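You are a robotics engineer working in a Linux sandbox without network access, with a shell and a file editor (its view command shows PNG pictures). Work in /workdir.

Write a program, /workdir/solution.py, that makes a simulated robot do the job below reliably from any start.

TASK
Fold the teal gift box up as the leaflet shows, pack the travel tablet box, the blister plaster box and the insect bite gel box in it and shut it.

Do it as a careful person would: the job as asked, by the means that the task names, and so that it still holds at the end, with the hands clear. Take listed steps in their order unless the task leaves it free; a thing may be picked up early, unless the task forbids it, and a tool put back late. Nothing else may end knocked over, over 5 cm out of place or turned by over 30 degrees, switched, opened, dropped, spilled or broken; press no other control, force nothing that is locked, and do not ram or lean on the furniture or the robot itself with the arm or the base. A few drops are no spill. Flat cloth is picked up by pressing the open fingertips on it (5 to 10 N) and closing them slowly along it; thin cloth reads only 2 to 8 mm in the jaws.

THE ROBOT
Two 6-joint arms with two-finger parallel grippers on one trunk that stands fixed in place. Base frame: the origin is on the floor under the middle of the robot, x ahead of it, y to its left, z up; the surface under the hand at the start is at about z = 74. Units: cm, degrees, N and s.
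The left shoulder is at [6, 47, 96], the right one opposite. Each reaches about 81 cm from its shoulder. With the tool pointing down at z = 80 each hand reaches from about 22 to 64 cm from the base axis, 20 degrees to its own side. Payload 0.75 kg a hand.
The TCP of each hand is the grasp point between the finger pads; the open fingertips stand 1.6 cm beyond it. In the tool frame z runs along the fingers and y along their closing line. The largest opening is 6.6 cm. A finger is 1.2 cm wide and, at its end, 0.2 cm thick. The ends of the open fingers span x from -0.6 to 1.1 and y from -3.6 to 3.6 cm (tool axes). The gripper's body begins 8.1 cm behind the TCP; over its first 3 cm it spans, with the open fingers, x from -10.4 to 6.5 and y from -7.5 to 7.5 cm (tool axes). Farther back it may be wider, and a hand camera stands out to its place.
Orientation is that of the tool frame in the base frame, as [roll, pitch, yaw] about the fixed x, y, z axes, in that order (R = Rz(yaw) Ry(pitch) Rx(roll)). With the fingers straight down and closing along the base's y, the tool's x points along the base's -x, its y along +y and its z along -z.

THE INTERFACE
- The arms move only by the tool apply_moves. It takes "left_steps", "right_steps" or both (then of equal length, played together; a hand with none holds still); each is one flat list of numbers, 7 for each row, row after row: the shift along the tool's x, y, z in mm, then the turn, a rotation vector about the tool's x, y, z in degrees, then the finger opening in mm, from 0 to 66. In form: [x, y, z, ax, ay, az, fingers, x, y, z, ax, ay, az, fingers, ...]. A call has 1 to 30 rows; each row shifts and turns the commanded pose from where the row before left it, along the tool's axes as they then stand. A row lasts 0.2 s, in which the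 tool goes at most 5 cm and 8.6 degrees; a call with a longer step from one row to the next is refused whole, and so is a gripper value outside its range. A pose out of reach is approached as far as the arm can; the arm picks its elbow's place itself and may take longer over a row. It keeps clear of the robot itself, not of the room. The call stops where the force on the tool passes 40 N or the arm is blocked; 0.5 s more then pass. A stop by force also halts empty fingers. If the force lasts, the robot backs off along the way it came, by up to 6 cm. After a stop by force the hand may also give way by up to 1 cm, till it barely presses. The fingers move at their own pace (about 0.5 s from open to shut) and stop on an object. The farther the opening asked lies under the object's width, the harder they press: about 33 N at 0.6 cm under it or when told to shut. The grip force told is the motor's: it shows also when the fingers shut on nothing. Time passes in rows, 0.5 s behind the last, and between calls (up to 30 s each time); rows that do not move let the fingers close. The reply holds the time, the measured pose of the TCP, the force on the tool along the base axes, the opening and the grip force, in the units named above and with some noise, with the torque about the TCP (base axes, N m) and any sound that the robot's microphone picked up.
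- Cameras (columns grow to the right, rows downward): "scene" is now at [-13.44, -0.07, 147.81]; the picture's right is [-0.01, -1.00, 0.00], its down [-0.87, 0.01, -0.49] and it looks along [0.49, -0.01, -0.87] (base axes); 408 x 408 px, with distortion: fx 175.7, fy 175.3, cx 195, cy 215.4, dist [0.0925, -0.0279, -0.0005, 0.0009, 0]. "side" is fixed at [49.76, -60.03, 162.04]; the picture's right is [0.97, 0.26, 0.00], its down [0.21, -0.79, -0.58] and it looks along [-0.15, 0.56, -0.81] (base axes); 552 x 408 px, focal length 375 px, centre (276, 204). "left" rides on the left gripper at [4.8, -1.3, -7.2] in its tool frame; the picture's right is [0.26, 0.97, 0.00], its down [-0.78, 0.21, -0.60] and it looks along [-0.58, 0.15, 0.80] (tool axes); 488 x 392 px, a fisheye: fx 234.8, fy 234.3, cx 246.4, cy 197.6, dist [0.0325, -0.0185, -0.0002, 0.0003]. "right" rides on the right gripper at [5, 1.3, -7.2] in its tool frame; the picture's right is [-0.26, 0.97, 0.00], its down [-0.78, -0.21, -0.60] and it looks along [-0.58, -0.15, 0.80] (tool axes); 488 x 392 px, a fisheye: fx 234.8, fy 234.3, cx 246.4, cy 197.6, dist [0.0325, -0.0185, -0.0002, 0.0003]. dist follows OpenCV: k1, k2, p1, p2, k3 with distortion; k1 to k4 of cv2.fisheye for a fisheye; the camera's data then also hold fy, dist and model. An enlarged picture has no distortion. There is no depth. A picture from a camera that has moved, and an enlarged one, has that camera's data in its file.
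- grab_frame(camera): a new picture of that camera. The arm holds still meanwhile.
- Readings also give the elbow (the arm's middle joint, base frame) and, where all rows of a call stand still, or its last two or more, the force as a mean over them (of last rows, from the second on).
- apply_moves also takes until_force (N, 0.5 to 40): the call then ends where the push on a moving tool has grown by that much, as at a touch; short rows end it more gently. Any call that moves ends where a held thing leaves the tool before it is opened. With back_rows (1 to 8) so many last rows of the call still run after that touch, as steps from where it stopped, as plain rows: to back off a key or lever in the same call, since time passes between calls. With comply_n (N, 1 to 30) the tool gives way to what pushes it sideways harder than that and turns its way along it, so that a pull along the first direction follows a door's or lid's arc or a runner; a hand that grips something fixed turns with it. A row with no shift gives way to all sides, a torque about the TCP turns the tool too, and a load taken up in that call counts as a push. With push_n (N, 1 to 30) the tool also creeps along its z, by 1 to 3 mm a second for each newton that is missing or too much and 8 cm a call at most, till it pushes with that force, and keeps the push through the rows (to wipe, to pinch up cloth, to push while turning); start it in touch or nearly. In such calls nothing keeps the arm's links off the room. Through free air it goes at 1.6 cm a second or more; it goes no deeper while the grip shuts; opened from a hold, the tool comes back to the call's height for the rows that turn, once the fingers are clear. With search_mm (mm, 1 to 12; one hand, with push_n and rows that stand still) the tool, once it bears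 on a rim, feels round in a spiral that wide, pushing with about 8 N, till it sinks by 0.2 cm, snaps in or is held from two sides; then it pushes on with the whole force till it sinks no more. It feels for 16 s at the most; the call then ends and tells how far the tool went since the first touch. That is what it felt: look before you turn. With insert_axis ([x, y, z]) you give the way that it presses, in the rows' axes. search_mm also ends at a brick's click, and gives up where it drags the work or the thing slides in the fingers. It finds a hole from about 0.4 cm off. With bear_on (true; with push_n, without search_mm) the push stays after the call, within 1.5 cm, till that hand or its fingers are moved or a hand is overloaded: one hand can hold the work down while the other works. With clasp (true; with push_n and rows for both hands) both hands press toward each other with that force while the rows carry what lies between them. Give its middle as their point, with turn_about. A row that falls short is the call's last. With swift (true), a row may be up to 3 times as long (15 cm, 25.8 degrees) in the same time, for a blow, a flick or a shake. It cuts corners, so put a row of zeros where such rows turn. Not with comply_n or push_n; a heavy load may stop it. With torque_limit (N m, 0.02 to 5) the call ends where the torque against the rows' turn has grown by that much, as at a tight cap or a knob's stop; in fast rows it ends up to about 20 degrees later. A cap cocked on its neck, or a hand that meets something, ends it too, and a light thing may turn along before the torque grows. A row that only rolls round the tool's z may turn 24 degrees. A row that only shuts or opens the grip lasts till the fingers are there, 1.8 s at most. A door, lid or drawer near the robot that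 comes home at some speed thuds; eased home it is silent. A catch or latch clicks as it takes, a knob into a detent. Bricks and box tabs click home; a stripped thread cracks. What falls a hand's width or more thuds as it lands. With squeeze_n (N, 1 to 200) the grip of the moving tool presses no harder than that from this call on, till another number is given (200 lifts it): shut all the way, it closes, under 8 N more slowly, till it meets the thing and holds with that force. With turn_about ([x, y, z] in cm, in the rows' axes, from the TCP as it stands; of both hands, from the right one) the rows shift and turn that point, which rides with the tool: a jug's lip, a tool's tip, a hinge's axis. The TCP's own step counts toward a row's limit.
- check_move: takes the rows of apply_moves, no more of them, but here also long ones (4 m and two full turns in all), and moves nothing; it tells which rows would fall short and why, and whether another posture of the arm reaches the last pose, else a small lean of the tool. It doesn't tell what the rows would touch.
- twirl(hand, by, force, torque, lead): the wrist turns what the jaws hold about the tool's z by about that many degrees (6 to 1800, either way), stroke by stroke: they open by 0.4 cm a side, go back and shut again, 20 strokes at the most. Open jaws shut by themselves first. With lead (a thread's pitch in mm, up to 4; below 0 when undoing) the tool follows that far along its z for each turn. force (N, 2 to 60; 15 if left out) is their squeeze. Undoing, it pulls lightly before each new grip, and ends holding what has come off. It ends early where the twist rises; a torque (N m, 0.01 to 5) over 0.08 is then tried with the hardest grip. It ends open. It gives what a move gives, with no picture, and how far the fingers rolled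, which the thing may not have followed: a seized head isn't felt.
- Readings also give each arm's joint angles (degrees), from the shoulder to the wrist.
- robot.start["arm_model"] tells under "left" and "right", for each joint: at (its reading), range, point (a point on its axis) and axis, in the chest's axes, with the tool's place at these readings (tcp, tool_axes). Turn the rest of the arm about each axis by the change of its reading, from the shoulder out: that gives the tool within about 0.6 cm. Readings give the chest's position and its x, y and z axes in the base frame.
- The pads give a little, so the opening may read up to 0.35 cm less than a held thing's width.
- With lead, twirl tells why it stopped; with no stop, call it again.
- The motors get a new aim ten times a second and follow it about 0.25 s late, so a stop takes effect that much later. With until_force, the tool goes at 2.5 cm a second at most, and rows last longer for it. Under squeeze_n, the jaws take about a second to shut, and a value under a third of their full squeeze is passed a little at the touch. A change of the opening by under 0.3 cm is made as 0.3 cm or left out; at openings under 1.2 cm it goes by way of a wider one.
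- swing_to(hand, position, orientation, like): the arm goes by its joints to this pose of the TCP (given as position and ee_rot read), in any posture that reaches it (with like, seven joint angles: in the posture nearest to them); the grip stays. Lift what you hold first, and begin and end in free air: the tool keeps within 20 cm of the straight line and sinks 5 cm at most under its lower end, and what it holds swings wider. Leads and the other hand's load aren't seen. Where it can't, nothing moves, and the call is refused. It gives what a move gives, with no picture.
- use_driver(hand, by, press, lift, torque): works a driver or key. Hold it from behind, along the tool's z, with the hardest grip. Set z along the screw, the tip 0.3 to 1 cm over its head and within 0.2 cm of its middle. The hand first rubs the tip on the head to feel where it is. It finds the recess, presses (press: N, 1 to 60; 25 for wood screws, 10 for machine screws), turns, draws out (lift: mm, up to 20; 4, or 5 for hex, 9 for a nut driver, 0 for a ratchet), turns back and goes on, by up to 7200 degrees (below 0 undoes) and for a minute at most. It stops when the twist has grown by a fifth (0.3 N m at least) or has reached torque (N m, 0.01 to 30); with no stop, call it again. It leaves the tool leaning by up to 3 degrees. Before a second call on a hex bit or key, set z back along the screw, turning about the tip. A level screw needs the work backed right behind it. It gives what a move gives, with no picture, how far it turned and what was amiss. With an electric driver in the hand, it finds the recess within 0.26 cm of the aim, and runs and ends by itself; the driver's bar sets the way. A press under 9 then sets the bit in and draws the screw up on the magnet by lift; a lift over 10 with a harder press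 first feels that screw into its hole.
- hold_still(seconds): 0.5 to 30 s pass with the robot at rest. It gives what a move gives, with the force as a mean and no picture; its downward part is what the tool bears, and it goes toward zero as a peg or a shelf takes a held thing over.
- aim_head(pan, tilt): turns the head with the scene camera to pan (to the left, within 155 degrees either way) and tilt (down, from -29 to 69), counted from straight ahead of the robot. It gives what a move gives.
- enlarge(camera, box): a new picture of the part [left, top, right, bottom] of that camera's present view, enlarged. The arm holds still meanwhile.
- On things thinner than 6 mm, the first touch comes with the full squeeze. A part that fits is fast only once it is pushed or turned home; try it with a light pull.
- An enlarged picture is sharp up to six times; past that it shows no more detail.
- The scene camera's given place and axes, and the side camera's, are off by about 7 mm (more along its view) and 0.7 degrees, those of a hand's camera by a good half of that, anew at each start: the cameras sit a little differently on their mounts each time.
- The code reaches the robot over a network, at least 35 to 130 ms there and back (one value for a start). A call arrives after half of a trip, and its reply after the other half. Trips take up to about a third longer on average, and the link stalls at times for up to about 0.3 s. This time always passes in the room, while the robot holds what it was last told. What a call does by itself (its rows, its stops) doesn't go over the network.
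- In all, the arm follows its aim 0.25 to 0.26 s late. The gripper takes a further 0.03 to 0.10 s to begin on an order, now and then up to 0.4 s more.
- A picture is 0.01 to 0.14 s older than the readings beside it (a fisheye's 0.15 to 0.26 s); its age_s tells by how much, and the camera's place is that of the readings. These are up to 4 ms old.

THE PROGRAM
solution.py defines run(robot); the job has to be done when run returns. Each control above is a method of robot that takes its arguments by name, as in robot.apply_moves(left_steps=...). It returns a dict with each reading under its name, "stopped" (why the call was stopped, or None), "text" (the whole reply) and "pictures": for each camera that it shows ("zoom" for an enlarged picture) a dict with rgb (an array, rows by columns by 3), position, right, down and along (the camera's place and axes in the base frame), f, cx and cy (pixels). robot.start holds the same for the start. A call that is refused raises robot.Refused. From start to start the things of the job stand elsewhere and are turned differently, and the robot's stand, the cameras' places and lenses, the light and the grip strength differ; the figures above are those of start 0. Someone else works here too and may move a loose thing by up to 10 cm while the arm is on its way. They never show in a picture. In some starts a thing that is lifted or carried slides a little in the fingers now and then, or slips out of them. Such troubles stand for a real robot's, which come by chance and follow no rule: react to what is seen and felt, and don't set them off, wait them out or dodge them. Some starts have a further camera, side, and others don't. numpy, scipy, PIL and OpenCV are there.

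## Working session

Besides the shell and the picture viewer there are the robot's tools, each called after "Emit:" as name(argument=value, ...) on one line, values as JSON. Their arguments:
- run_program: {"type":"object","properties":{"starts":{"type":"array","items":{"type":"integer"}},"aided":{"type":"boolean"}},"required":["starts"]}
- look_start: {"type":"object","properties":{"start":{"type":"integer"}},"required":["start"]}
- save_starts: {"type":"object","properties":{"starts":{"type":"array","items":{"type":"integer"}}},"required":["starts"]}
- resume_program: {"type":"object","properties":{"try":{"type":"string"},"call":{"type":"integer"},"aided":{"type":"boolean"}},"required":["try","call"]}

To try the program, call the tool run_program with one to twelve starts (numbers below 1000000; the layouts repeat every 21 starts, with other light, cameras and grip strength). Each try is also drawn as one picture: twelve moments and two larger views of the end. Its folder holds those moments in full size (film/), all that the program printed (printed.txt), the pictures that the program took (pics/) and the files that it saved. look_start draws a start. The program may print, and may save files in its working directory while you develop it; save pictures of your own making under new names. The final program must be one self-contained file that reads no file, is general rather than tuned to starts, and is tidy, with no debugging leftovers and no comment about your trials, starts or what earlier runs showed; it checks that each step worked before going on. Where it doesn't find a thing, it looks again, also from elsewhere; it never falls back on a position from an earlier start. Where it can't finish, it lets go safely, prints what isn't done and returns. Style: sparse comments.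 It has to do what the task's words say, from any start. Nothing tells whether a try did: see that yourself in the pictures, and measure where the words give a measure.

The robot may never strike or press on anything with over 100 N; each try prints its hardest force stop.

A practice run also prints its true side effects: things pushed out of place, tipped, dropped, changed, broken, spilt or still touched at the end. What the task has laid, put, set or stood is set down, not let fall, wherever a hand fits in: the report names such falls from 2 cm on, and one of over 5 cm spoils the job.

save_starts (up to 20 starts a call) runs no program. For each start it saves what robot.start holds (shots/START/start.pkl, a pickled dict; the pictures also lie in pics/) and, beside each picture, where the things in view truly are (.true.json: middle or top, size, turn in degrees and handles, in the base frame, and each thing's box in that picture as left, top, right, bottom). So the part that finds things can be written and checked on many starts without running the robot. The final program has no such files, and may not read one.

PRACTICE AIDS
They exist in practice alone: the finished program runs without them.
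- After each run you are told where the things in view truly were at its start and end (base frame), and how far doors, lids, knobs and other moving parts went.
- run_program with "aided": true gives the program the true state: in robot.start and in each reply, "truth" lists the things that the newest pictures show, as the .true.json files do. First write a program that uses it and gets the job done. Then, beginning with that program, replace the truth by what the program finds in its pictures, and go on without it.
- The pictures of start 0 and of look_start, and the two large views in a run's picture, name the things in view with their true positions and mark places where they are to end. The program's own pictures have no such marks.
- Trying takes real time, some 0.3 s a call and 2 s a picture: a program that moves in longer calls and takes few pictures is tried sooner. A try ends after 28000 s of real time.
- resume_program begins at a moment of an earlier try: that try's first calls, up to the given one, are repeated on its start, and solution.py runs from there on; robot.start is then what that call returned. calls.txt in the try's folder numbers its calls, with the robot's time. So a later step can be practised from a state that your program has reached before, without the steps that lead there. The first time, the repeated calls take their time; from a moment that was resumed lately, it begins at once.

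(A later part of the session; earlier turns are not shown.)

Emit:
run_program(starts=[4218,1047,5076,1054,5006,5004,5097,5098,5095,5074,5062,5092])

```text
start 4218: the program ran to its end; ended at 1110 s after 557 calls; force stops 0; side effects: none; picture: runs/102_start4218/film.png
truly, at the start (base frame, cm): teal gift box middle [48.9, 2.5, 74.1], turned 162.0 degrees; travel tablet box middle [44.8, 34.2, 74.9], turned 46.0 degrees; teal gift box inside top [48.8, 2.3, 74.3], turned 162.0 degrees; blister plaster box middle [40.8, 21.6, 74.8], turned 18.0 degrees; insect bite gel box middle [52.7, -42.9, 75.0], turned -141.0 degrees; teal gift box right lid wing middle [33.1, -13.3, 74.1], turned to 0.0 degrees (shut 90.0, open 0.0); teal gift box right back ear middle [35.3, -3.6, 74.1], turned to 0.0 degrees (shut 90.0, open 0.0); teal gift box lid middle [42.7, -16.2, 74.1], turned to 0.0 degrees (shut 90.0, open 0.0); teal gift box back wall middle [45.7, -7.1, 74.1], turned to -0.0 degrees (shut 90.0, open 0.0); teal gift box lid flap middle [39.9, -24.8, 74.1], turned to 0.0 degrees (shut 90.0, open 0.0); teal gift box right front ear middle [41.6, 15.7, 74.1], turned to -0.0 degrees (shut 90.0, open 0.0); teal gift box right side middle [38.4, 6.0, 74.1], turned to 0.0 degrees (shut 90.0, open 0.0); teal gift box left lid wing middle [52.2, -19.6, 74.1], turned to 0.0 degrees (shut 90.0, open 0.0); teal gift box left back ear middle [56.2, -10.5, 74.1], turned to 0.0 degrees (shut 90.0, open 0.0); teal gift box front wall middle [52.0, 12.1, 74.1], turned to -0.0 degrees (shut 90.0, open 0.0); teal gift box wall top middle [52.9, 14.7, 74.1], turned to -0.0 degrees (shut 90.0, open 0.0)
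truly, at the end (base frame, cm): teal gift box middle [42.2, 3.0, 74.1], turned 178.0 degrees; travel tablet box middle [37.4, 2.5, 75.2], turned -93.0 degrees; teal gift box inside top [42.1, 2.8, 74.3], turned 178.0 degrees; blister plaster box middle [46.6, 2.5, 75.1], turned -93.0 degrees; insect bite gel box middle [41.9, 2.6, 75.3], turned -92.0 degrees; face cream pot middle [47.7, 76.7, 110.9], turned -81.0 degrees; teal gift box wall top middle [42.5, 10.3, 78.9], turned to 91.5 degrees (shut 90.0, open 0.0); teal gift box right front ear middle [36.7, 10.6, 76.6], turned to 89.6 degrees (shut 90.0, open 0.0); teal gift box front wall middle [42.5, 10.7, 76.6], turned to 89.4 degrees (shut 90.0, open 0.0); teal gift box inner wall middle [42.5, 9.9, 76.6], turned to 87.6 degrees (shut 90.0, open 0.0); teal gift box lid flap middle [42.4, 9.5, 77.0], turned to 86.8 degrees (shut 90.0, open 0.0); teal gift box left front ear middle [48.1, 10.1, 76.5], turned to 89.6 degrees (shut 90.0, open 0.0); teal gift box back wall middle [41.8, -4.8, 76.6], turned to 87.4 degrees (shut 90.0, open 0.0); teal gift box right back ear middle [35.9, -4.1, 76.6], turned to 89.4 degrees (shut 90.0, open 0.0); teal gift box right side middle [33.5, 3.4, 76.6], turned to 89.9 degrees (shut 90.0, open 0.0)
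truly, parts that move: teal gift box right lid wing turns from 90 (shut) to 0 (open) degrees: 0 at the start, -0.2 to 172 on the way, 93.7 at the end; teal gift box right back ear turns from 90 (shut) to 0 (open) degrees: 0 at the start, -66.4 to 170.3 on the way, 89.4 at the end; teal gift box lid turns from 90 (shut) to 0 (open) degrees: 0 at the start, -6.2 to 92.7 on the way, 92.7 at the end; teal gift box back wall turns from 90 (shut) to 0 (open) degrees: -0 at the start, -0 to 90.6 on the way, 87.4 at the end; teal gift box lid flap turns from 90 (shut) to 0 (open) degrees: 0 at the start, -23.8 to 103.7 on the way, 86.8 at the end; teal gift box right front ear turns from 90 (shut) to 0 (open) degrees: -0 at the start, -66.4 to 164.5 on the way, 89.6 at the end; teal gift box right side turns from 90 (shut) to 0 (open) degrees: 0 at the start, 0 to 157.9 on the way, 89.9 at the end; teal gift box left lid wing turns from 90 (shut) to 0 (open) degrees: 0 at the start, -0.6 to 172 on the way, 93.8 at the end
The gift box is folded, packed and shut.

start 1047: the program ran to its end; ended at 1113 s after 548 calls; force stops 0; side effects: none; picture: runs/102_start1047/film.png
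truly, at the start (base frame, cm): teal gift box middle [48.9, 2.5, 74.1], turned 162.0 degrees; travel tablet box middle [44.8, 34.1, 74.9], turned 46.0 degrees; teal gift box inside top [48.8, 2.3, 74.3], turned 162.0 degrees; blister plaster box middle [40.8, 21.6, 74.8], turned 18.0 degrees; insect bite gel box middle [52.7, -42.9, 75.0], turned -141.0 degrees; teal gift box right front ear middle [41.6, 15.7, 74.1], turned to -0.0 degrees (shut 90.0, open 0.0); teal gift box right lid wing middle [33.1, -13.3, 74.1], turned to 0.0 degrees (shut 90.0, open 0.0); teal gift box right back ear middle [35.3, -3.6, 74.1], turned to 0.0 degrees (shut 90.0, open 0.0); teal gift box lid middle [42.7, -16.2, 74.1], turned to 0.0 degrees (shut 90.0, open 0.0); teal gift box right side middle [38.4, 5.9, 74.1], turned to 0.0 degrees (shut 90.0, open 0.0); teal gift box lid flap middle [39.9, -24.8, 74.1], turned to 0.0 degrees (shut 90.0, open 0.0); teal gift box back wall middle [45.7, -7.1, 74.1], turned to -0.0 degrees (shut 90.0, open 0.0); teal gift box inner wall middle [53.7, 17.2, 74.1], turned to 0.0 degrees (shut 90.0, open 0.0); teal gift box wall top middle [52.9, 14.6, 74.1], turned to -0.0 degrees (shut 90.0, open 0.0); teal gift box front wall middle [52.0, 12.0, 74.1], turned to -0.0 degrees (shut 90.0, open 0.0); teal gift box left lid wing middle [52.2, -19.6, 74.1], turned to 0.0 degrees (shut 90.0, open 0.0)
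truly, at the end (base frame, cm): teal gift box middle [42.2, 2.6, 74.1], turned 176.0 degrees; travel tablet box middle [37.2, 2.6, 75.2], turned -96.0 degrees; teal gift box inside top [42.2, 2.5, 74.3], turned 176.0 degrees; blister plaster box middle [46.6, 2.1, 75.1], turned -94.0 degrees; insect bite gel box middle [41.7, 2.7, 75.3], turned -94.0 degrees; teal gift box wall top middle [42.7, 10.0, 78.9], turned to 91.0 degrees (shut 90.0, open 0.0); teal gift box right front ear middle [36.9, 10.3, 76.6], turned to 89.6 degrees (shut 90.0, open 0.0); teal gift box front wall middle [42.7, 10.3, 76.6], turned to 89.4 degrees (shut 90.0, open 0.0); teal gift box inner wall middle [42.6, 9.6, 76.6], turned to 88.2 degrees (shut 90.0, open 0.0); teal gift box lid flap middle [42.6, 9.1, 77.0], turned to 86.9 degrees (shut 90.0, open 0.0); teal gift box left front ear middle [48.4, 9.6, 76.5], turned to 89.6 degrees (shut 90.0, open 0.0); teal gift box back wall middle [41.7, -5.1, 76.6], turned to 87.4 degrees (shut 90.0, open 0.0); teal gift box right back ear middle [35.7, -4.3, 76.6], turned to 89.4 degrees (shut 90.0, open 0.0); teal gift box left back ear middle [47.6, -5.1, 76.5], turned to 89.4 degrees (shut 90.0, open 0.0)
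truly, parts that move: teal gift box right front ear turns from 90 (shut) to 0 (open) degrees: -0 at the start, -30.3 to 169.2 on the way, 89.6 at the end; teal gift box right lid wing turns from 90 (shut) to 0 (open) degrees: 0 at the start, 0 to 172 on the way, 94.1 at the end; teal gift box right back ear turns from 90 (shut) to 0 (open) degrees: 0 at the start, -30.3 to 163.3 on the way, 89.4 at the end; teal gift box lid turns from 90 (shut) to 0 (open) degrees: 0 at the start, -9 to 92.7 on the way, 92.7 at the end; teal gift box right side turns from 90 (shut) to 0 (open) degrees: 0 at the start, 0 to 147.5 on the way, 89.3 at the end; teal gift box lid flap turns from 90 (shut) to 0 (open) degrees: 0 at the start, -27.4 to 102.9 on the way, 86.9 at the end; teal gift box back wall turns from 90 (shut) to 0 (open) degrees: -0 at the start, -0 to 90.5 on the way, 87.4 at the end; teal gift box inner wall turns from 90 (shut) to 0 (open) degrees: 0 at the start, -0.1 to 109.3 on the way, 88.2 at the end
The gift box is folded, packed and shut.

start 5076: the program ran to its end; ended at 1146 s after 578 calls; force stops 1, the hardest at 40 N; side effects: none; picture: runs/102_start5076/film.png
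truly, at the start (base frame, cm): teal gift box middle [47.9, -13.2, 74.1], turned -163.0 degrees; travel tablet box middle [33.3, 10.5, 74.9], turned 92.0 degrees; teal gift box inside top [48.0, -13.4, 74.3], turned -163.0 degrees; blister plaster box middle [44.5, 22.5, 74.8], turned -127.0 degrees; insect bite gel box middle [44.5, -48.8, 75.0], turned -83.0 degrees; teal gift box inner wall middle [43.3, 1.6, 74.1], turned to 0.0 degrees (shut 90.0, open 0.0); teal gift box wall top middle [44.1, -1.0, 74.1], turned to -0.0 degrees (shut 90.0, open 0.0); teal gift box right back ear middle [40.4, -26.1, 74.1], turned to 0.0 degrees (shut 90.0, open 0.0); teal gift box right side middle [37.4, -16.5, 74.1], turned to 0.0 degrees (shut 90.0, open 0.0); teal gift box right front ear middle [34.3, -6.8, 74.1], turned to -0.0 degrees (shut 90.0, open 0.0); teal gift box front wall middle [44.9, -3.6, 74.1], turned to -0.0 degrees (shut 90.0, open 0.0); teal gift box right lid wing middle [44.3, -35.3, 74.1], turned to 0.0 degrees (shut 90.0, open 0.0); teal gift box back wall middle [50.9, -22.9, 74.1], turned to -0.0 degrees (shut 90.0, open 0.0); teal gift box left front ear middle [55.4, -0.2, 74.1], turned to -0.0 degrees (shut 90.0, open 0.0); teal gift box lid middle [53.8, -32.0, 74.1], turned to 0.0 degrees (shut 90.0, open 0.0); teal gift box left back ear middle [61.5, -19.5, 74.1], turned to 0.0 degrees (shut 90.0, open 0.0)
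truly, at the end (base frame, cm): teal gift box middle [41.6, 3.0, 74.1], turned 177.0 degrees; travel tablet box middle [37.0, 2.8, 75.2], turned 84.0 degrees; teal gift box inside top [41.6, 2.8, 74.3], turned 177.0 degrees; blister plaster box middle [46.5, 2.3, 75.1], turned 86.0 degrees; insect bite gel box middle [41.8, 2.8, 75.3], turned 86.0 degrees; teal gift box wall top middle [42.0, 10.3, 78.9], turned to 91.8 degrees (shut 90.0, open 0.0); teal gift box right front ear middle [36.3, 10.6, 76.5], turned to 89.6 degrees (shut 90.0, open 0.0); teal gift box front wall middle [42.0, 10.6, 76.6], turned to 89.4 degrees (shut 90.0, open 0.0); teal gift box inner wall middle [41.9, 9.9, 76.6], turned to 87.5 degrees (shut 90.0, open 0.0); teal gift box lid flap middle [41.9, 9.5, 77.0], turned to 86.7 degrees (shut 90.0, open 0.0); teal gift box left front ear middle [47.6, 10.0, 76.5], turned to 89.6 degrees (shut 90.0, open 0.0); teal gift box lid middle [41.5, 2.2, 78.9], turned to 92.7 degrees (shut 90.0, open 0.0); teal gift box right side middle [32.9, 3.4, 76.6], turned to 90.2 degrees (shut 90.0, open 0.0); teal gift box right lid wing middle [33.5, 3.0, 77.1], turned to 93.8 degrees (shut 90.0, open 0.0); teal gift box left lid wing middle [49.6, 2.1, 77.1], turned to 94.2 degrees (shut 90.0, open 0.0); teal gift box left side middle [50.1, 2.5, 76.6], turned to 91.5 degrees (shut 90.0, open 0.0)
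truly, parts that move: teal gift box inner wall turns from 90 (shut) to 0 (open) degrees: 0 at the start, -0.1 to 109.8 on the way, 87.5 at the end; teal gift box wall top turns from 90 (shut) to 0 (open) degrees: -0 at the start, -0 to 97.7 on the way, 91.8 at the end; teal gift box right back ear turns from 90 (shut) to 0 (open) degrees: 0 at the start, -71.1 to 167.1 on the way, 89.4 at the end; teal gift box right side turns from 90 (shut) to 0 (open) degrees: 0 at the start, 0 to 158.9 on the way, 90.2 at the end; teal gift box right front ear turns from 90 (shut) to 0 (open) degrees: -0 at the start, -71.2 to 162.5 on the way, 89.6 at the end; teal gift box front wall turns from 90 (shut) to 0 (open) degrees: -0 at the start, -0.1 to 90.5 on the way, 89.4 at the end; teal gift box right lid wing turns from 90 (shut) to 0 (open) degrees: 0 at the start, 0 to 172 on the way, 93.8 at the end; teal gift box back wall turns from 90 (shut) to 0 (open) degrees: -0 at the start, -0 to 90.6 on the way, 87.2 at the end
Trouble in packing the travel tablet box: stopped in row 5 (left hand): the force on the tool passed its limit at 40 N (the readings are from after the stop); the commanded pose is now the measured one
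The gift box is folded, packed and shut.

start 1054: the program ran to its end; ended at 1261 s after 619 calls; force stops 0; side effects: none; picture: runs/102_start1054/film.png
truly, at the start (base frame, cm): teal gift box middle [48.9, 2.4, 74.1], turned 177.0 degrees; travel tablet box middle [44.0, 29.1, 74.9], turned 67.0 degrees; teal gift box inside top [48.9, 2.3, 74.3], turned 177.0 degrees; blister plaster box middle [67.9, 20.1, 74.8], turned 62.0 degrees; insect bite gel box middle [49.2, -40.9, 75.0], turned -48.0 degrees; teal gift box right back ear middle [37.5, -7.1, 74.1], turned to 0.0 degrees (shut 90.0, open 0.0); teal gift box right lid wing middle [38.0, -17.0, 74.1], turned to 0.0 degrees (shut 90.0, open 0.0); teal gift box right side middle [37.9, 3.0, 74.1], turned to 0.0 degrees (shut 90.0, open 0.0); teal gift box right front ear middle [38.4, 13.2, 74.1], turned to -0.0 degrees (shut 90.0, open 0.0); teal gift box back wall middle [48.5, -7.6, 74.1], turned to -0.0 degrees (shut 90.0, open 0.0); teal gift box lid middle [48.0, -17.2, 74.1], turned to 0.0 degrees (shut 90.0, open 0.0); teal gift box front wall middle [49.4, 12.5, 74.1], turned to -0.0 degrees (shut 90.0, open 0.0); teal gift box wall top middle [49.5, 15.2, 74.1], turned to -0.0 degrees (shut 90.0, open 0.0); teal gift box inner wall middle [49.7, 17.9, 74.1], turned to 0.0 degrees (shut 90.0, open 0.0); teal gift box lid flap middle [47.6, -26.3, 74.1], turned to 0.0 degrees (shut 90.0, open 0.0); teal gift box left back ear middle [59.5, -8.1, 74.1], turned to 0.0 degrees (shut 90.0, open 0.0)
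truly, at the end (base frame, cm): teal gift box middle [43.2, 5.0, 74.1], turned -180.0 degrees; travel tablet box middle [38.9, 4.5, 75.2], turned 89.0 degrees; teal gift box inside top [43.2, 4.8, 74.3], turned -180.0 degrees; blister plaster box middle [47.9, 4.4, 75.1], turned -90.0 degrees; insect bite gel box middle [43.5, 4.8, 75.3], turned 91.0 degrees; face cream pot middle [52.7, 71.7, 110.9], turned -81.0 degrees; teal gift box wall top middle [43.1, 12.3, 79.0], turned to 90.0 degrees (shut 90.0, open 0.0); teal gift box right front ear middle [37.4, 12.3, 76.6], turned to 89.6 degrees (shut 90.0, open 0.0); teal gift box front wall middle [43.1, 12.7, 76.6], turned to 89.4 degrees (shut 90.0, open 0.0); teal gift box inner wall middle [43.1, 12.0, 76.6], turned to 89.1 degrees (shut 90.0, open 0.0); teal gift box lid flap middle [43.1, 11.5, 77.0], turned to 86.9 degrees (shut 90.0, open 0.0); teal gift box left front ear middle [48.9, 12.4, 76.6], turned to 89.6 degrees (shut 90.0, open 0.0); teal gift box lid middle [43.2, 4.3, 78.9], turned to 92.7 degrees (shut 90.0, open 0.0); teal gift box right side middle [34.5, 4.9, 76.6], turned to 89.2 degrees (shut 90.0, open 0.0); teal gift box right lid wing middle [35.1, 4.5, 77.1], turned to 94.0 degrees (shut 90.0, open 0.0)
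truly, parts that move: teal gift box right back ear turns from 90 (shut) to 0 (open) degrees: 0 at the start, -31 to 163 on the way, 89.4 at the end; teal gift box right lid wing turns from 90 (shut) to 0 (open) degrees: 0 at the start, 0 to 172 on the way, 94 at the end; teal gift box right side turns from 90 (shut) to 0 (open) degrees: 0 at the start, -0.1 to 147.8 on the way, 89.2 at the end; teal gift box right front ear turns from 90 (shut) to 0 (open) degrees: -0 at the start, -31 to 172 on the way, 89.6 at the end; teal gift box back wall turns from 90 (shut) to 0 (open) degrees: -0 at the start, -0 to 90.6 on the way, 87.2 at the end; teal gift box lid turns from 90 (shut) to 0 (open) degrees: 0 at the start, -8.5 to 92.7 on the way, 92.7 at the end; teal gift box front wall turns from 90 (shut) to 0 (open) degrees: -0 at the start, -0.1 to 90.7 on the way, 89.4 at the end; teal gift box wall top turns from 90 (shut) to 0 (open) degrees: -0 at the start, -0 to 96.9 on the way, 90 at the end
The gift box is folded, packed and shut.

start 5006: the program ran to its end; ended at 1130 s after 542 calls; force stops 0; side effects: none; picture: runs/102_start5006/film.png
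truly, at the start (base frame, cm): teal gift box middle [41.1, 15.3, 74.1], turned -174.0 degrees; travel tablet box middle [52.0, 39.9, 74.9], turned 135.0 degrees; teal gift box inside top [41.2, 15.1, 74.3], turned -174.0 degrees; blister plaster box middle [45.3, 52.2, 74.8], turned -141.0 degrees; insect bite gel box middle [39.3, -27.1, 75.0], turned -64.0 degrees; teal gift box right back ear middle [31.2, 4.2, 74.1], turned to 0.0 degrees (shut 90.0, open 0.0); teal gift box right lid wing middle [33.2, -5.6, 74.1], turned to 0.0 degrees (shut 90.0, open 0.0); teal gift box back wall middle [42.2, 5.2, 74.1], turned to -0.0 degrees (shut 90.0, open 0.0); teal gift box lid middle [43.2, -4.3, 74.1], turned to 0.0 degrees (shut 90.0, open 0.0); teal gift box right side middle [30.1, 14.1, 74.1], turned to 0.0 degrees (shut 90.0, open 0.0); teal gift box lid flap middle [44.1, -13.3, 74.1], turned to 0.0 degrees (shut 90.0, open 0.0); teal gift box inner wall middle [39.5, 30.7, 74.1], turned to 0.0 degrees (shut 90.0, open 0.0); teal gift box wall top middle [39.8, 28.0, 74.1], turned to -0.0 degrees (shut 90.0, open 0.0); teal gift box left lid wing middle [53.2, -3.5, 74.1], turned to 0.0 degrees (shut 90.0, open 0.0); teal gift box front wall middle [40.1, 25.3, 74.1], turned to -0.0 degrees (shut 90.0, open 0.0); teal gift box left back ear middle [53.2, 6.4, 74.1], turned to 0.0 degrees (shut 90.0, open 0.0)
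truly, at the end (base frame, cm): teal gift box middle [41.5, 3.5, 74.1], turned -179.0 degrees; travel tablet box middle [36.6, 2.8, 75.2], turned 90.0 degrees; teal gift box inside top [41.5, 3.3, 74.3], turned -179.0 degrees; blister plaster box middle [46.1, 3.3, 75.1], turned 91.0 degrees; insect bite gel box middle [41.4, 3.2, 75.3], turned -90.0 degrees; zinc capsule box middle [41.9, -74.1, 111.0], turned -90.0 degrees; camomile tea box middle [42.5, -74.5, 84.0], turned -90.0 degrees; camomile tea box middle [49.8, -74.5, 84.0], turned -90.0 degrees; teal gift box wall top middle [41.4, 10.8, 79.0], turned to 90.3 degrees (shut 90.0, open 0.0); teal gift box right front ear middle [35.7, 10.8, 76.5], turned to 89.6 degrees (shut 90.0, open 0.0); teal gift box front wall middle [41.4, 11.2, 76.6], turned to 89.4 degrees (shut 90.0, open 0.0); teal gift box inner wall middle [41.4, 10.5, 76.6], turned to 88.8 degrees (shut 90.0, open 0.0); teal gift box lid flap middle [41.4, 10.0, 77.0], turned to 86.9 degrees (shut 90.0, open 0.0); teal gift box left front ear middle [47.1, 10.9, 76.5], turned to 89.6 degrees (shut 90.0, open 0.0); teal gift box back wall middle [41.6, -4.3, 76.6], turned to 87.4 degrees (shut 90.0, open 0.0); teal gift box right back ear middle [35.6, -3.9, 76.5], turned to 89.4 degrees (shut 90.0, open 0.0)
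truly, parts that move: teal gift box right back ear turns from 90 (shut) to 0 (open) degrees: 0 at the start, -60.4 to 170.8 on the way, 89.4 at the end; teal gift box right lid wing turns from 90 (shut) to 0 (open) degrees: 0 at the start, 0 to 172 on the way, 94.1 at the end; teal gift box back wall turns from 90 (shut) to 0 (open) degrees: -0 at the start, -0 to 90.6 on the way, 87.4 at the end; teal gift box lid turns from 90 (shut) to 0 (open) degrees: 0 at the start, -11.9 to 92.7 on the way, 92.7 at the end; teal gift box right side turns from 90 (shut) to 0 (open) degrees: 0 at the start, 0 to 156 on the way, 90 at the end; teal gift box lid flap turns from 90 (shut) to 0 (open) degrees: 0 at the start, -25.4 to 103.1 on the way, 86.9 at the end; teal gift box inner wall turns from 90 (shut) to 0 (open) degrees: 0 at the start, -0.1 to 110.6 on the way, 88.8 at the end; teal gift box wall top turns from 90 (shut) to 0 (open) degrees: -0 at the start, -0.3 to 96.9 on the way, 90.3 at the end
The gift box is folded, packed and shut.

start 5004: the program ran to its end; ended at 1237 s after 596 calls; force stops 0; side effects: none; picture: runs/102_start5004/film.png
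truly, at the start (base frame, cm): teal gift box middle [38.4, 3.2, 74.1], turned 169.0 degrees; travel tablet box middle [64.1, 24.3, 74.9], turned 79.0 degrees; teal gift box inside top [38.4, 3.0, 74.3], turned 169.0 degrees; blister plaster box middle [49.1, 29.3, 74.8], turned 139.0 degrees; insect bite gel box middle [41.0, -32.7, 75.0], turned -138.0 degrees; teal gift box back wall middle [36.4, -6.7, 74.1], turned to -0.0 degrees (shut 90.0, open 0.0); teal gift box inner wall middle [41.4, 18.4, 74.1], turned to 0.0 degrees (shut 90.0, open 0.0); teal gift box lid middle [34.6, -16.0, 74.1], turned to -0.0 degrees (shut 90.0, open 0.0); teal gift box wall top middle [40.9, 15.8, 74.1], turned to -0.0 degrees (shut 90.0, open 0.0); teal gift box right back ear middle [25.6, -4.5, 74.1], turned to 0.0 degrees (shut 90.0, open 0.0); teal gift box right lid wing middle [24.7, -14.4, 74.1], turned to 0.0 degrees (shut 90.0, open 0.0); teal gift box front wall middle [40.4, 13.1, 74.1], turned to -0.0 degrees (shut 90.0, open 0.0); teal gift box left back ear middle [47.3, -8.8, 74.1], turned to 0.0 degrees (shut 90.0, open 0.0); teal gift box left lid wing middle [44.4, -18.3, 74.1], turned to 0.0 degrees (shut 90.0, open 0.0); teal gift box right side middle [27.6, 5.4, 74.1], turned to 0.0 degrees (shut 90.0, open 0.0); teal gift box left front ear middle [51.2, 11.1, 74.1], turned to -0.0 degrees (shut 90.0, open 0.0)
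truly, at the end (base frame, cm): teal gift box middle [41.4, 2.7, 74.1], turned 178.0 degrees; travel tablet box middle [36.6, 2.8, 75.2], turned 87.0 degrees; teal gift box inside top [41.4, 2.6, 74.3], turned 178.0 degrees; blister plaster box middle [46.0, 2.0, 75.1], turned 88.0 degrees; insect bite gel box middle [41.0, 2.6, 75.3], turned -92.0 degrees; teal gift box wall top middle [41.6, 10.1, 79.0], turned to 90.6 degrees (shut 90.0, open 0.0); teal gift box right front ear middle [35.9, 10.3, 76.6], turned to 89.6 degrees (shut 90.0, open 0.0); teal gift box front wall middle [41.6, 10.4, 76.6], turned to 89.4 degrees (shut 90.0, open 0.0); teal gift box inner wall middle [41.6, 9.7, 76.6], turned to 88.6 degrees (shut 90.0, open 0.0); teal gift box lid flap middle [41.6, 9.3, 77.0], turned to 86.9 degrees (shut 90.0, open 0.0); teal gift box left front ear middle [47.3, 9.9, 76.5], turned to 89.6 degrees (shut 90.0, open 0.0); zinc capsule box middle [41.9, -84.1, 111.0], turned -90.0 degrees; camomile tea box middle [42.5, -84.5, 84.0], turned -90.0 degrees; teal gift box back wall middle [41.1, -5.0, 76.6], turned to 87.4 degrees (shut 90.0, open 0.0); teal gift box right back ear middle [35.2, -4.4, 76.5], turned to 89.4 degrees (shut 90.0, open 0.0)
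truly, parts that move: teal gift box back wall turns from 90 (shut) to 0 (open) degrees: -0 at the start, -0 to 90.6 on the way, 87.4 at the end; teal gift box inner wall turns from 90 (shut) to 0 (open) degrees: 0 at the start, -0.1 to 110.3 on the way, 88.6 at the end; teal gift box lid turns from 90 (shut) to 0 (open) degrees: -0 at the start, -10.9 to 92.6 on the way, 92.6 at the end; teal gift box wall top turns from 90 (shut) to 0 (open) degrees: -0 at the start, -0 to 97.5 on the way, 90.6 at the end; teal gift box right back ear turns from 90 (shut) to 0 (open) degrees: 0 at the start, -54.1 to 169.6 on the way, 89.4 at the end; teal gift box right lid wing turns from 90 (shut) to 0 (open) degrees: 0 at the start, 0 to 172 on the way, 94.2 at the end; teal gift box front wall turns from 90 (shut) to 0 (open) degrees: -0 at the start, -0.1 to 90.5 on the way, 89.4 at the end; teal gift box left back ear turns from 90 (shut) to 0 (open) degrees: 0 at the start, -65.4 to 166.3 on the way, 89.5 at the end
The gift box is folded, packed and shut.

start 5097: the program ran to its end; ended at 1142 s after 564 calls; force stops 0; side effects: none; picture: runs/102_start5097/film.png
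truly, at the start (base frame, cm): teal gift box middle [47.9, -13.2, 74.1], turned -163.0 degrees; travel tablet box middle [33.3, 10.5, 74.9], turned 92.0 degrees; teal gift box inside top [48.0, -13.4, 74.3], turned -163.0 degrees; blister plaster box middle [44.5, 22.5, 74.8], turned -127.0 degrees; insect bite gel box middle [44.5, -48.8, 75.0], turned -83.0 degrees; teal gift box inner wall middle [43.3, 1.6, 74.1], turned to 0.0 degrees (shut 90.0, open 0.0); teal gift box wall top middle [44.1, -1.0, 74.1], turned to -0.0 degrees (shut 90.0, open 0.0); teal gift box right front ear middle [34.3, -6.8, 74.1], turned to -0.0 degrees (shut 90.0, open 0.0); teal gift box front wall middle [44.9, -3.6, 74.1], turned to -0.0 degrees (shut 90.0, open 0.0); teal gift box right back ear middle [40.4, -26.1, 74.1], turned to 0.0 degrees (shut 90.0, open 0.0); teal gift box right side middle [37.4, -16.5, 74.1], turned to 0.0 degrees (shut 90.0, open 0.0); teal gift box back wall middle [50.9, -22.9, 74.1], turned to -0.0 degrees (shut 90.0, open 0.0); teal gift box right lid wing middle [44.3, -35.3, 74.1], turned to 0.0 degrees (shut 90.0, open 0.0); teal gift box left front ear middle [55.4, -0.2, 74.1], turned to -0.0 degrees (shut 90.0, open 0.0); teal gift box lid middle [53.8, -32.0, 74.1], turned to 0.0 degrees (shut 90.0, open 0.0); teal gift box left side middle [58.5, -10.0, 74.1], turned to 0.0 degrees (shut 90.0, open 0.0)
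truly, at the end (base frame, cm): teal gift box middle [41.4, 2.6, 74.1], turned 177.0 degrees; travel tablet box middle [36.7, 2.2, 75.2], turned 86.0 degrees; teal gift box inside top [41.3, 2.5, 74.3], turned 177.0 degrees; blister plaster box middle [45.8, 1.6, 75.1], turned 87.0 degrees; insect bite gel box middle [41.3, 2.3, 75.3], turned 87.0 degrees; teal gift box wall top middle [41.8, 10.0, 78.9], turned to 92.4 degrees (shut 90.0, open 0.0); teal gift box right front ear middle [36.0, 10.3, 76.6], turned to 89.6 degrees (shut 90.0, open 0.0); teal gift box front wall middle [41.8, 10.3, 76.6], turned to 89.4 degrees (shut 90.0, open 0.0); teal gift box inner wall middle [41.7, 9.6, 76.6], turned to 86.8 degrees (shut 90.0, open 0.0); teal gift box lid flap middle [41.7, 9.2, 77.0], turned to 86.8 degrees (shut 90.0, open 0.0); teal gift box left front ear middle [47.4, 9.7, 76.5], turned to 89.6 degrees (shut 90.0, open 0.0); teal gift box lid middle [41.3, 1.9, 78.9], turned to 92.8 degrees (shut 90.0, open 0.0); teal gift box right side middle [32.7, 3.1, 76.6], turned to 90.0 degrees (shut 90.0, open 0.0); teal gift box right lid wing middle [33.3, 2.7, 77.1], turned to 94.2 degrees (shut 90.0, open 0.0); teal gift box left lid wing middle [49.4, 1.8, 77.1], turned to 94.5 degrees (shut 90.0, open 0.0); teal gift box left side middle [49.9, 2.2, 76.6], turned to 91.5 degrees (shut 90.0, open 0.0)
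truly, parts that move: teal gift box inner wall turns from 90 (shut) to 0 (open) degrees: 0 at the start, -0.1 to 110 on the way, 86.8 at the end; teal gift box wall top turns from 90 (shut) to 0 (open) degrees: -0 at the start, -0 to 98 on the way, 92.4 at the end; teal gift box right front ear turns from 90 (shut) to 0 (open) degrees: -0 at the start, -73.7 to 160.8 on the way, 89.6 at the end; teal gift box front wall turns from 90 (shut) to 0 (open) degrees: -0 at the start, -0.1 to 90.5 on the way, 89.4 at the end; teal gift box right back ear turns from 90 (shut) to 0 (open) degrees: 0 at the start, -73.7 to 167.4 on the way, 89.4 at the end; teal gift box right side turns from 90 (shut) to 0 (open) degrees: 0 at the start, 0 to 159.6 on the way, 90 at the end; teal gift box back wall turns from 90 (shut) to 0 (open) degrees: -0 at the start, -0 to 90.6 on the way, 87.2 at the end; teal gift box right lid wing turns from 90 (shut) to 0 (open) degrees: 0 at the start, 0 to 172 on the way, 94.2 at the end
The gift box is folded, packed and shut.

start 5098: the program ran to its end; ended at 1130 s after 546 calls; force stops 0; side effects: none; picture: runs/102_start5098/film.png
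truly, at the start (base frame, cm): teal gift box middle [45.5, -2.2, 74.1], turned -179.0 degrees; travel tablet box middle [44.4, 32.6, 74.9], turned -141.0 degrees; teal gift box inside top [45.5, -2.3, 74.3], turned -179.0 degrees; blister plaster box middle [69.4, 16.2, 74.8], turned -66.0 degrees; insect bite gel box middle [60.0, -39.3, 75.0], turned -90.0 degrees; teal gift box inner wall middle [45.2, 13.3, 74.1], turned to 0.0 degrees (shut 90.0, open 0.0); teal gift box right front ear middle [34.3, 7.9, 74.1], turned to -0.0 degrees (shut 90.0, open 0.0); teal gift box wall top middle [45.3, 10.6, 74.1], turned to -0.0 degrees (shut 90.0, open 0.0); teal gift box front wall middle [45.3, 7.9, 74.1], turned to -0.0 degrees (shut 90.0, open 0.0); teal gift box right back ear middle [34.6, -12.4, 74.1], turned to 0.0 degrees (shut 90.0, open 0.0); teal gift box right side middle [34.4, -2.4, 74.1], turned to -0.0 degrees (shut 90.0, open 0.0); teal gift box right lid wing middle [35.8, -22.3, 74.1], turned to 0.0 degrees (shut 90.0, open 0.0); teal gift box back wall middle [45.7, -12.2, 74.1], turned to -0.0 degrees (shut 90.0, open 0.0); teal gift box lid middle [45.8, -21.8, 74.1], turned to 0.0 degrees (shut 90.0, open 0.0); teal gift box left front ear middle [56.4, 8.3, 74.1], turned to -0.0 degrees (shut 90.0, open 0.0); teal gift box left back ear middle [56.7, -12.0, 74.1], turned to 0.0 degrees (shut 90.0, open 0.0)
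truly, at the end (base frame, cm): teal gift box middle [44.0, 4.1, 74.1], turned 175.0 degrees; travel tablet box middle [39.1, 4.2, 75.2], turned 85.0 degrees; teal gift box inside top [44.0, 4.0, 74.3], turned 175.0 degrees; blister plaster box middle [48.2, 3.1, 75.1], turned -96.0 degrees; insect bite gel box middle [43.7, 3.9, 75.3], turned -95.0 degrees; face cream pot middle [52.7, 71.7, 110.9], turned -81.0 degrees; teal gift box right front ear middle [38.9, 11.9, 76.6], turned to 89.6 degrees (shut 90.0, open 0.0); teal gift box wall top middle [44.6, 11.5, 79.0], turned to 90.4 degrees (shut 90.0, open 0.0); teal gift box front wall middle [44.7, 11.8, 76.6], turned to 89.4 degrees (shut 90.0, open 0.0); teal gift box inner wall middle [44.6, 11.1, 76.6], turned to 88.7 degrees (shut 90.0, open 0.0); teal gift box lid flap middle [44.6, 10.6, 77.0], turned to 86.9 degrees (shut 90.0, open 0.0); teal gift box left front ear middle [50.3, 11.0, 76.6], turned to 89.6 degrees (shut 90.0, open 0.0); teal gift box right side middle [35.4, 4.9, 76.6], turned to 89.2 degrees (shut 90.0, open 0.0); teal gift box right lid wing middle [35.9, 4.4, 77.1], turned to 94.0 degrees (shut 90.0, open 0.0); teal gift box lid middle [44.0, 3.4, 78.9], turned to 92.7 degrees (shut 90.0, open 0.0)
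truly, parts that move: teal gift box inner wall turns from 90 (shut) to 0 (open) degrees: 0 at the start, 0 to 109.2 on the way, 88.7 at the end; teal gift box right front ear turns from 90 (shut) to 0 (open) degrees: -0 at the start, -30 to 170.6 on the way, 89.6 at the end; teal gift box wall top turns from 90 (shut) to 0 (open) degrees: -0 at the start, -0 to 97.1 on the way, 90.4 at the end; teal gift box front wall turns from 90 (shut) to 0 (open) degrees: -0 at the start, -0.1 to 90.6 on the way, 89.4 at the end; teal gift box right back ear turns from 90 (shut) to 0 (open) degrees: 0 at the start, -29.9 to 161.4 on the way, 89.4 at the end; teal gift box right side turns from 90 (shut) to 0 (open) degrees: -0 at the start, -0.2 to 147.6 on the way, 89.2 at the end; teal gift box right lid wing turns from 90 (shut) to 0 (open) degrees: 0 at the start, 0 to 172 on the way, 94 at the end; teal gift box back wall turns from 90 (shut) to 0 (open) degrees: -0 at the start, -0 to 90.6 on the way, 87.2 at the end
The gift box is folded, packed and shut.

start 5095: the program ran to its end; ended at 1135 s after 561 calls; force stops 0; side effects: none; picture: runs/102_start5095/film.png
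truly, at the start (base frame, cm): teal gift box middle [37.7, 20.9, 74.1], turned 162.0 degrees; travel tablet box middle [40.9, 53.3, 74.9], turned -116.0 degrees; teal gift box inside top [37.7, 20.8, 74.3], turned 162.0 degrees; blister plaster box middle [54.4, 43.7, 74.8], turned -75.0 degrees; insect bite gel box middle [42.6, -26.7, 75.0], turned -46.0 degrees; teal gift box lid middle [31.7, 2.2, 74.1], turned to -0.0 degrees (shut 90.0, open 0.0); teal gift box right lid wing middle [22.1, 5.0, 74.1], turned to 0.0 degrees (shut 90.0, open 0.0); teal gift box back wall middle [34.7, 11.3, 74.1], turned to -0.0 degrees (shut 90.0, open 0.0); teal gift box right back ear middle [24.1, 14.8, 74.1], turned to 0.0 degrees (shut 90.0, open 0.0); teal gift box lid flap middle [29.0, -6.4, 74.1], turned to 0.0 degrees (shut 90.0, open 0.0); teal gift box left lid wing middle [41.2, -1.1, 74.1], turned to 0.0 degrees (shut 90.0, open 0.0); teal gift box left back ear middle [45.2, 8.0, 74.1], turned to 0.0 degrees (shut 90.0, open 0.0); teal gift box right side middle [27.2, 24.3, 74.1], turned to -0.0 degrees (shut 90.0, open 0.0); teal gift box left side middle [48.3, 17.6, 74.1], turned to 0.0 degrees (shut 90.0, open 0.0); teal gift box front wall middle [40.8, 30.5, 74.1], turned to -0.0 degrees (shut 90.0, open 0.0); teal gift box right front ear middle [30.3, 34.1, 74.1], turned to -0.0 degrees (shut 90.0, open 0.0)
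truly, at the end (base frame, cm): teal gift box middle [41.9, 2.9, 74.1], turned 179.0 degrees; travel tablet box middle [37.2, 2.9, 75.2], turned 86.0 degrees; teal gift box inside top [41.9, 2.7, 74.3], turned 179.0 degrees; blister plaster box middle [46.5, 2.2, 75.1], turned -92.0 degrees; insect bite gel box middle [41.9, 3.0, 75.3], turned 88.0 degrees; camomile tea box middle [42.5, -74.5, 84.0], turned -90.0 degrees; camomile tea box middle [49.8, -74.5, 84.0], turned -90.0 degrees; teal gift box wall top middle [42.0, 10.2, 78.9], turned to 91.1 degrees (shut 90.0, open 0.0); teal gift box right front ear middle [36.3, 10.3, 76.6], turned to 89.6 degrees (shut 90.0, open 0.0); teal gift box front wall middle [42.0, 10.6, 76.6], turned to 89.4 degrees (shut 90.0, open 0.0); teal gift box inner wall middle [42.0, 9.9, 76.6], turned to 88.1 degrees (shut 90.0, open 0.0); teal gift box lid flap middle [42.0, 9.4, 77.0], turned to 86.9 degrees (shut 90.0, open 0.0); teal gift box left front ear middle [47.8, 10.1, 76.6], turned to 89.6 degrees (shut 90.0, open 0.0); teal gift box back wall middle [41.7, -4.9, 76.6], turned to 87.4 degrees (shut 90.0, open 0.0); teal gift box right back ear middle [35.8, -4.3, 76.5], turned to 89.4 degrees (shut 90.0, open 0.0)
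truly, parts that move: teal gift box lid turns from 90 (shut) to 0 (open) degrees: -0 at the start, -11.3 to 92.8 on the way, 92.7 at the end; teal gift box right lid wing turns from 90 (shut) to 0 (open) degrees: 0 at the start, 0 to 172 on the way, 94.2 at the end; teal gift box back wall turns from 90 (shut) to 0 (open) degrees: -0 at the start, -0 to 90.6 on the way, 87.4 at the end; teal gift box right back ear turns from 90 (shut) to 0 (open) degrees: 0 at the start, -69.8 to 172 on the way, 89.4 at the end; teal gift box lid flap turns from 90 (shut) to 0 (open) degrees: 0 at the start, -27 to 106 on the way, 86.9 at the end; teal gift box left lid wing turns from 90 (shut) to 0 (open) degrees: 0 at the start, -0.2 to 172 on the way, 93.8 at the end; teal gift box left back ear turns from 90 (shut) to 0 (open) degrees: 0 at the start, -64.2 to 169.9 on the way, 89.4 at the end; teal gift box right side turns from 90 (shut) to 0 (open) degrees: -0 at the start, -0 to 158.4 on the way, 90 at the end
The gift box is folded, packed and shut.

start 5074: the program ran to its end; ended at 1159 s after 585 calls; force stops 0; side effects: none; picture: runs/102_start5074/film.png
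truly, at the start (base frame, cm): teal gift box middle [37.7, 20.9, 74.1], turned 162.0 degrees; travel tablet box middle [40.9, 53.3, 74.9], turned -116.0 degrees; teal gift box inside top [37.7, 20.8, 74.3], turned 162.0 degrees; blister plaster box middle [54.4, 43.7, 74.8], turned -75.0 degrees; insect bite gel box middle [42.6, -26.7, 75.0], turned -46.0 degrees; teal gift box lid middle [31.7, 2.2, 74.1], turned to -0.0 degrees (shut 90.0, open 0.0); teal gift box left lid wing middle [41.2, -1.1, 74.1], turned to 0.0 degrees (shut 90.0, open 0.0); teal gift box lid flap middle [29.0, -6.4, 74.1], turned to 0.0 degrees (shut 90.0, open 0.0); teal gift box back wall middle [34.7, 11.3, 74.1], turned to -0.0 degrees (shut 90.0, open 0.0); teal gift box left back ear middle [45.2, 8.0, 74.1], turned to 0.0 degrees (shut 90.0, open 0.0); teal gift box right lid wing middle [22.1, 5.0, 74.1], turned to 0.0 degrees (shut 90.0, open 0.0); teal gift box right front ear middle [30.3, 34.1, 74.1], turned to -0.0 degrees (shut 90.0, open 0.0); teal gift box wall top middle [41.6, 33.2, 74.1], turned to -0.0 degrees (shut 90.0, open 0.0); teal gift box right back ear middle [24.1, 14.8, 74.1], turned to 0.0 degrees (shut 90.0, open 0.0); teal gift box front wall middle [40.8, 30.5, 74.1], turned to -0.0 degrees (shut 90.0, open 0.0); teal gift box inner wall middle [42.4, 35.7, 74.1], turned to -0.0 degrees (shut 90.0, open 0.0)
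truly, at the end (base frame, cm): teal gift box middle [41.4, 2.6, 74.1], turned 179.0 degrees; travel tablet box middle [36.5, 2.3, 75.2], turned 87.0 degrees; teal gift box inside top [41.4, 2.4, 74.3], turned 179.0 degrees; blister plaster box middle [45.9, 1.9, 75.1], turned -92.0 degrees; insect bite gel box middle [41.2, 2.5, 75.3], turned 89.0 degrees; camomile tea box middle [42.5, -74.5, 84.0], turned -90.0 degrees; camomile tea box middle [49.8, -74.5, 84.0], turned -90.0 degrees; teal gift box wall top middle [41.6, 9.9, 79.0], turned to 90.6 degrees (shut 90.0, open 0.0); teal gift box right front ear middle [35.8, 10.0, 76.6], turned to 89.6 degrees (shut 90.0, open 0.0); teal gift box front wall middle [41.6, 10.2, 76.6], turned to 89.4 degrees (shut 90.0, open 0.0); teal gift box inner wall middle [41.6, 9.5, 76.6], turned to 88.6 degrees (shut 90.0, open 0.0); teal gift box lid flap middle [41.5, 9.1, 77.0], turned to 86.9 degrees (shut 90.0, open 0.0); teal gift box left front ear middle [47.3, 9.8, 76.5], turned to 89.6 degrees (shut 90.0, open 0.0); teal gift box back wall middle [41.3, -5.2, 76.6], turned to 87.4 degrees (shut 90.0, open 0.0); teal gift box right back ear middle [35.3, -4.7, 76.5], turned to 89.4 degrees (shut 90.0, open 0.0)
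truly, parts that move: teal gift box lid turns from 90 (shut) to 0 (open) degrees: -0 at the start, -13.3 to 92.7 on the way, 92.7 at the end; teal gift box left lid wing turns from 90 (shut) to 0 (open) degrees: 0 at the start, 0 to 172 on the way, 94.2 at the end; teal gift box lid flap turns from 90 (shut) to 0 (open) degrees: 0 at the start, -27.4 to 105.3 on the way, 86.9 at the end; teal gift box back wall turns from 90 (shut) to 0 (open) degrees: -0 at the start, -0 to 90.6 on the way, 87.4 at the end; teal gift box left back ear turns from 90 (shut) to 0 (open) degrees: 0 at the start, -65 to 169.9 on the way, 89.4 at the end; teal gift box right lid wing turns from 90 (shut) to 0 (open) degrees: 0 at the start, 0 to 172 on the way, 94.4 at the end; teal gift box right front ear turns from 90 (shut) to 0 (open) degrees: -0 at the start, -73.1 to 163.2 on the way, 89.6 at the end; teal gift box wall top turns from 90 (shut) to 0 (open) degrees: -0 at the start, -0.1 to 97.6 on the way, 90.6 at the end
Trouble in packing the travel tablet box: the travel tablet box is not in the jaws
The gift box is folded, packed and shut.

start 5062: the program ran to its end; ended at 1079 s after 534 calls; force stops 0; side effects: none; picture: runs/102_start5062/film.png
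truly, at the start (base frame, cm): teal gift box middle [42.4, 13.4, 74.1], turned 159.0 degrees; travel tablet box middle [35.6, 54.2, 74.9], turned 132.0 degrees; teal gift box inside top [42.4, 13.2, 74.3], turned 159.0 degrees; blister plaster box middle [57.5, 41.5, 74.8], turned 110.0 degrees; insect bite gel box middle [49.1, -31.0, 75.0], turned -4.0 degrees; teal gift box lid middle [35.3, -4.9, 74.1], turned to -0.0 degrees (shut 90.0, open 0.0); teal gift box back wall middle [38.7, 4.0, 74.1], turned to -0.0 degrees (shut 90.0, open 0.0); teal gift box lid flap middle [32.0, -13.4, 74.1], turned to 0.0 degrees (shut 90.0, open 0.0); teal gift box left lid wing middle [44.5, -8.8, 74.1], turned to 0.0 degrees (shut 90.0, open 0.0); teal gift box right lid wing middle [25.8, -1.5, 74.1], turned to 0.0 degrees (shut 90.0, open 0.0); teal gift box left back ear middle [49.1, 0.0, 74.1], turned to 0.0 degrees (shut 90.0, open 0.0); teal gift box right back ear middle [28.5, 8.1, 74.1], turned to 0.0 degrees (shut 90.0, open 0.0); teal gift box left side middle [52.7, 9.4, 74.1], turned to 0.0 degrees (shut 90.0, open 0.0); teal gift box right side middle [32.1, 17.4, 74.1], turned to 0.0 degrees (shut 90.0, open 0.0); teal gift box right front ear middle [35.8, 26.9, 74.1], turned to -0.0 degrees (shut 90.0, open 0.0); teal gift box inner wall middle [48.1, 27.8, 74.1], turned to 0.0 degrees (shut 90.0, open 0.0)
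truly, at the end (base frame, cm): teal gift box middle [41.9, 3.6, 74.1], turned 176.0 degrees; travel tablet box middle [36.9, 3.3, 75.2], turned 85.0 degrees; teal gift box inside top [41.9, 3.5, 74.3], turned 176.0 degrees; blister plaster box middle [46.3, 2.7, 75.1], turned 85.0 degrees; insect bite gel box middle [41.6, 3.6, 75.3], turned 86.0 degrees; camomile tea box middle [42.5, -74.5, 84.0], turned -90.0 degrees; camomile tea box middle [49.8, -74.5, 84.0], turned -90.0 degrees; teal gift box wall top middle [42.4, 11.0, 78.9], turned to 90.6 degrees (shut 90.0, open 0.0); teal gift box right front ear middle [36.7, 11.4, 76.6], turned to 89.6 degrees (shut 90.0, open 0.0); teal gift box front wall middle [42.5, 11.3, 76.6], turned to 89.4 degrees (shut 90.0, open 0.0); teal gift box inner wall middle [42.4, 10.6, 76.6], turned to 88.5 degrees (shut 90.0, open 0.0); teal gift box lid flap middle [42.4, 10.1, 76.9], turned to 86.8 degrees (shut 90.0, open 0.0); teal gift box left front ear middle [48.1, 10.5, 76.5], turned to 89.6 degrees (shut 90.0, open 0.0); teal gift box back wall middle [41.3, -4.1, 76.6], turned to 87.4 degrees (shut 90.0, open 0.0); teal gift box right back ear middle [35.4, -3.2, 76.6], turned to 89.4 degrees (shut 90.0, open 0.0); teal gift box left back ear middle [47.2, -4.1, 76.5], turned to 89.5 degrees (shut 90.0, open 0.0)
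truly, parts that move: teal gift box lid turns from 90 (shut) to 0 (open) degrees: -0 at the start, -5.4 to 92.8 on the way, 92.8 at the end; teal gift box back wall turns from 90 (shut) to 0 (open) degrees: -0 at the start, -0 to 90.6 on the way, 87.4 at the end; teal gift box lid flap turns from 90 (shut) to 0 (open) degrees: 0 at the start, -26.1 to 103.1 on the way, 86.8 at the end; teal gift box left lid wing turns from 90 (shut) to 0 (open) degrees: 0 at the start, -0.1 to 172 on the way, 94.3 at the end; teal gift box right lid wing turns from 90 (shut) to 0 (open) degrees: 0 at the start, 0 to 172 on the way, 94.3 at the end; teal gift box left back ear turns from 90 (shut) to 0 (open) degrees: 0 at the start, -64.3 to 168.5 on the way, 89.5 at the end; teal gift box right back ear turns from 90 (shut) to 0 (open) degrees: 0 at the start, -33 to 161.6 on the way, 89.4 at the end; teal gift box left side turns from 90 (shut) to 0 (open) degrees: 0 at the start, 0 to 158.9 on the way, 91.3 at the end
The gift box is folded, packed and shut.

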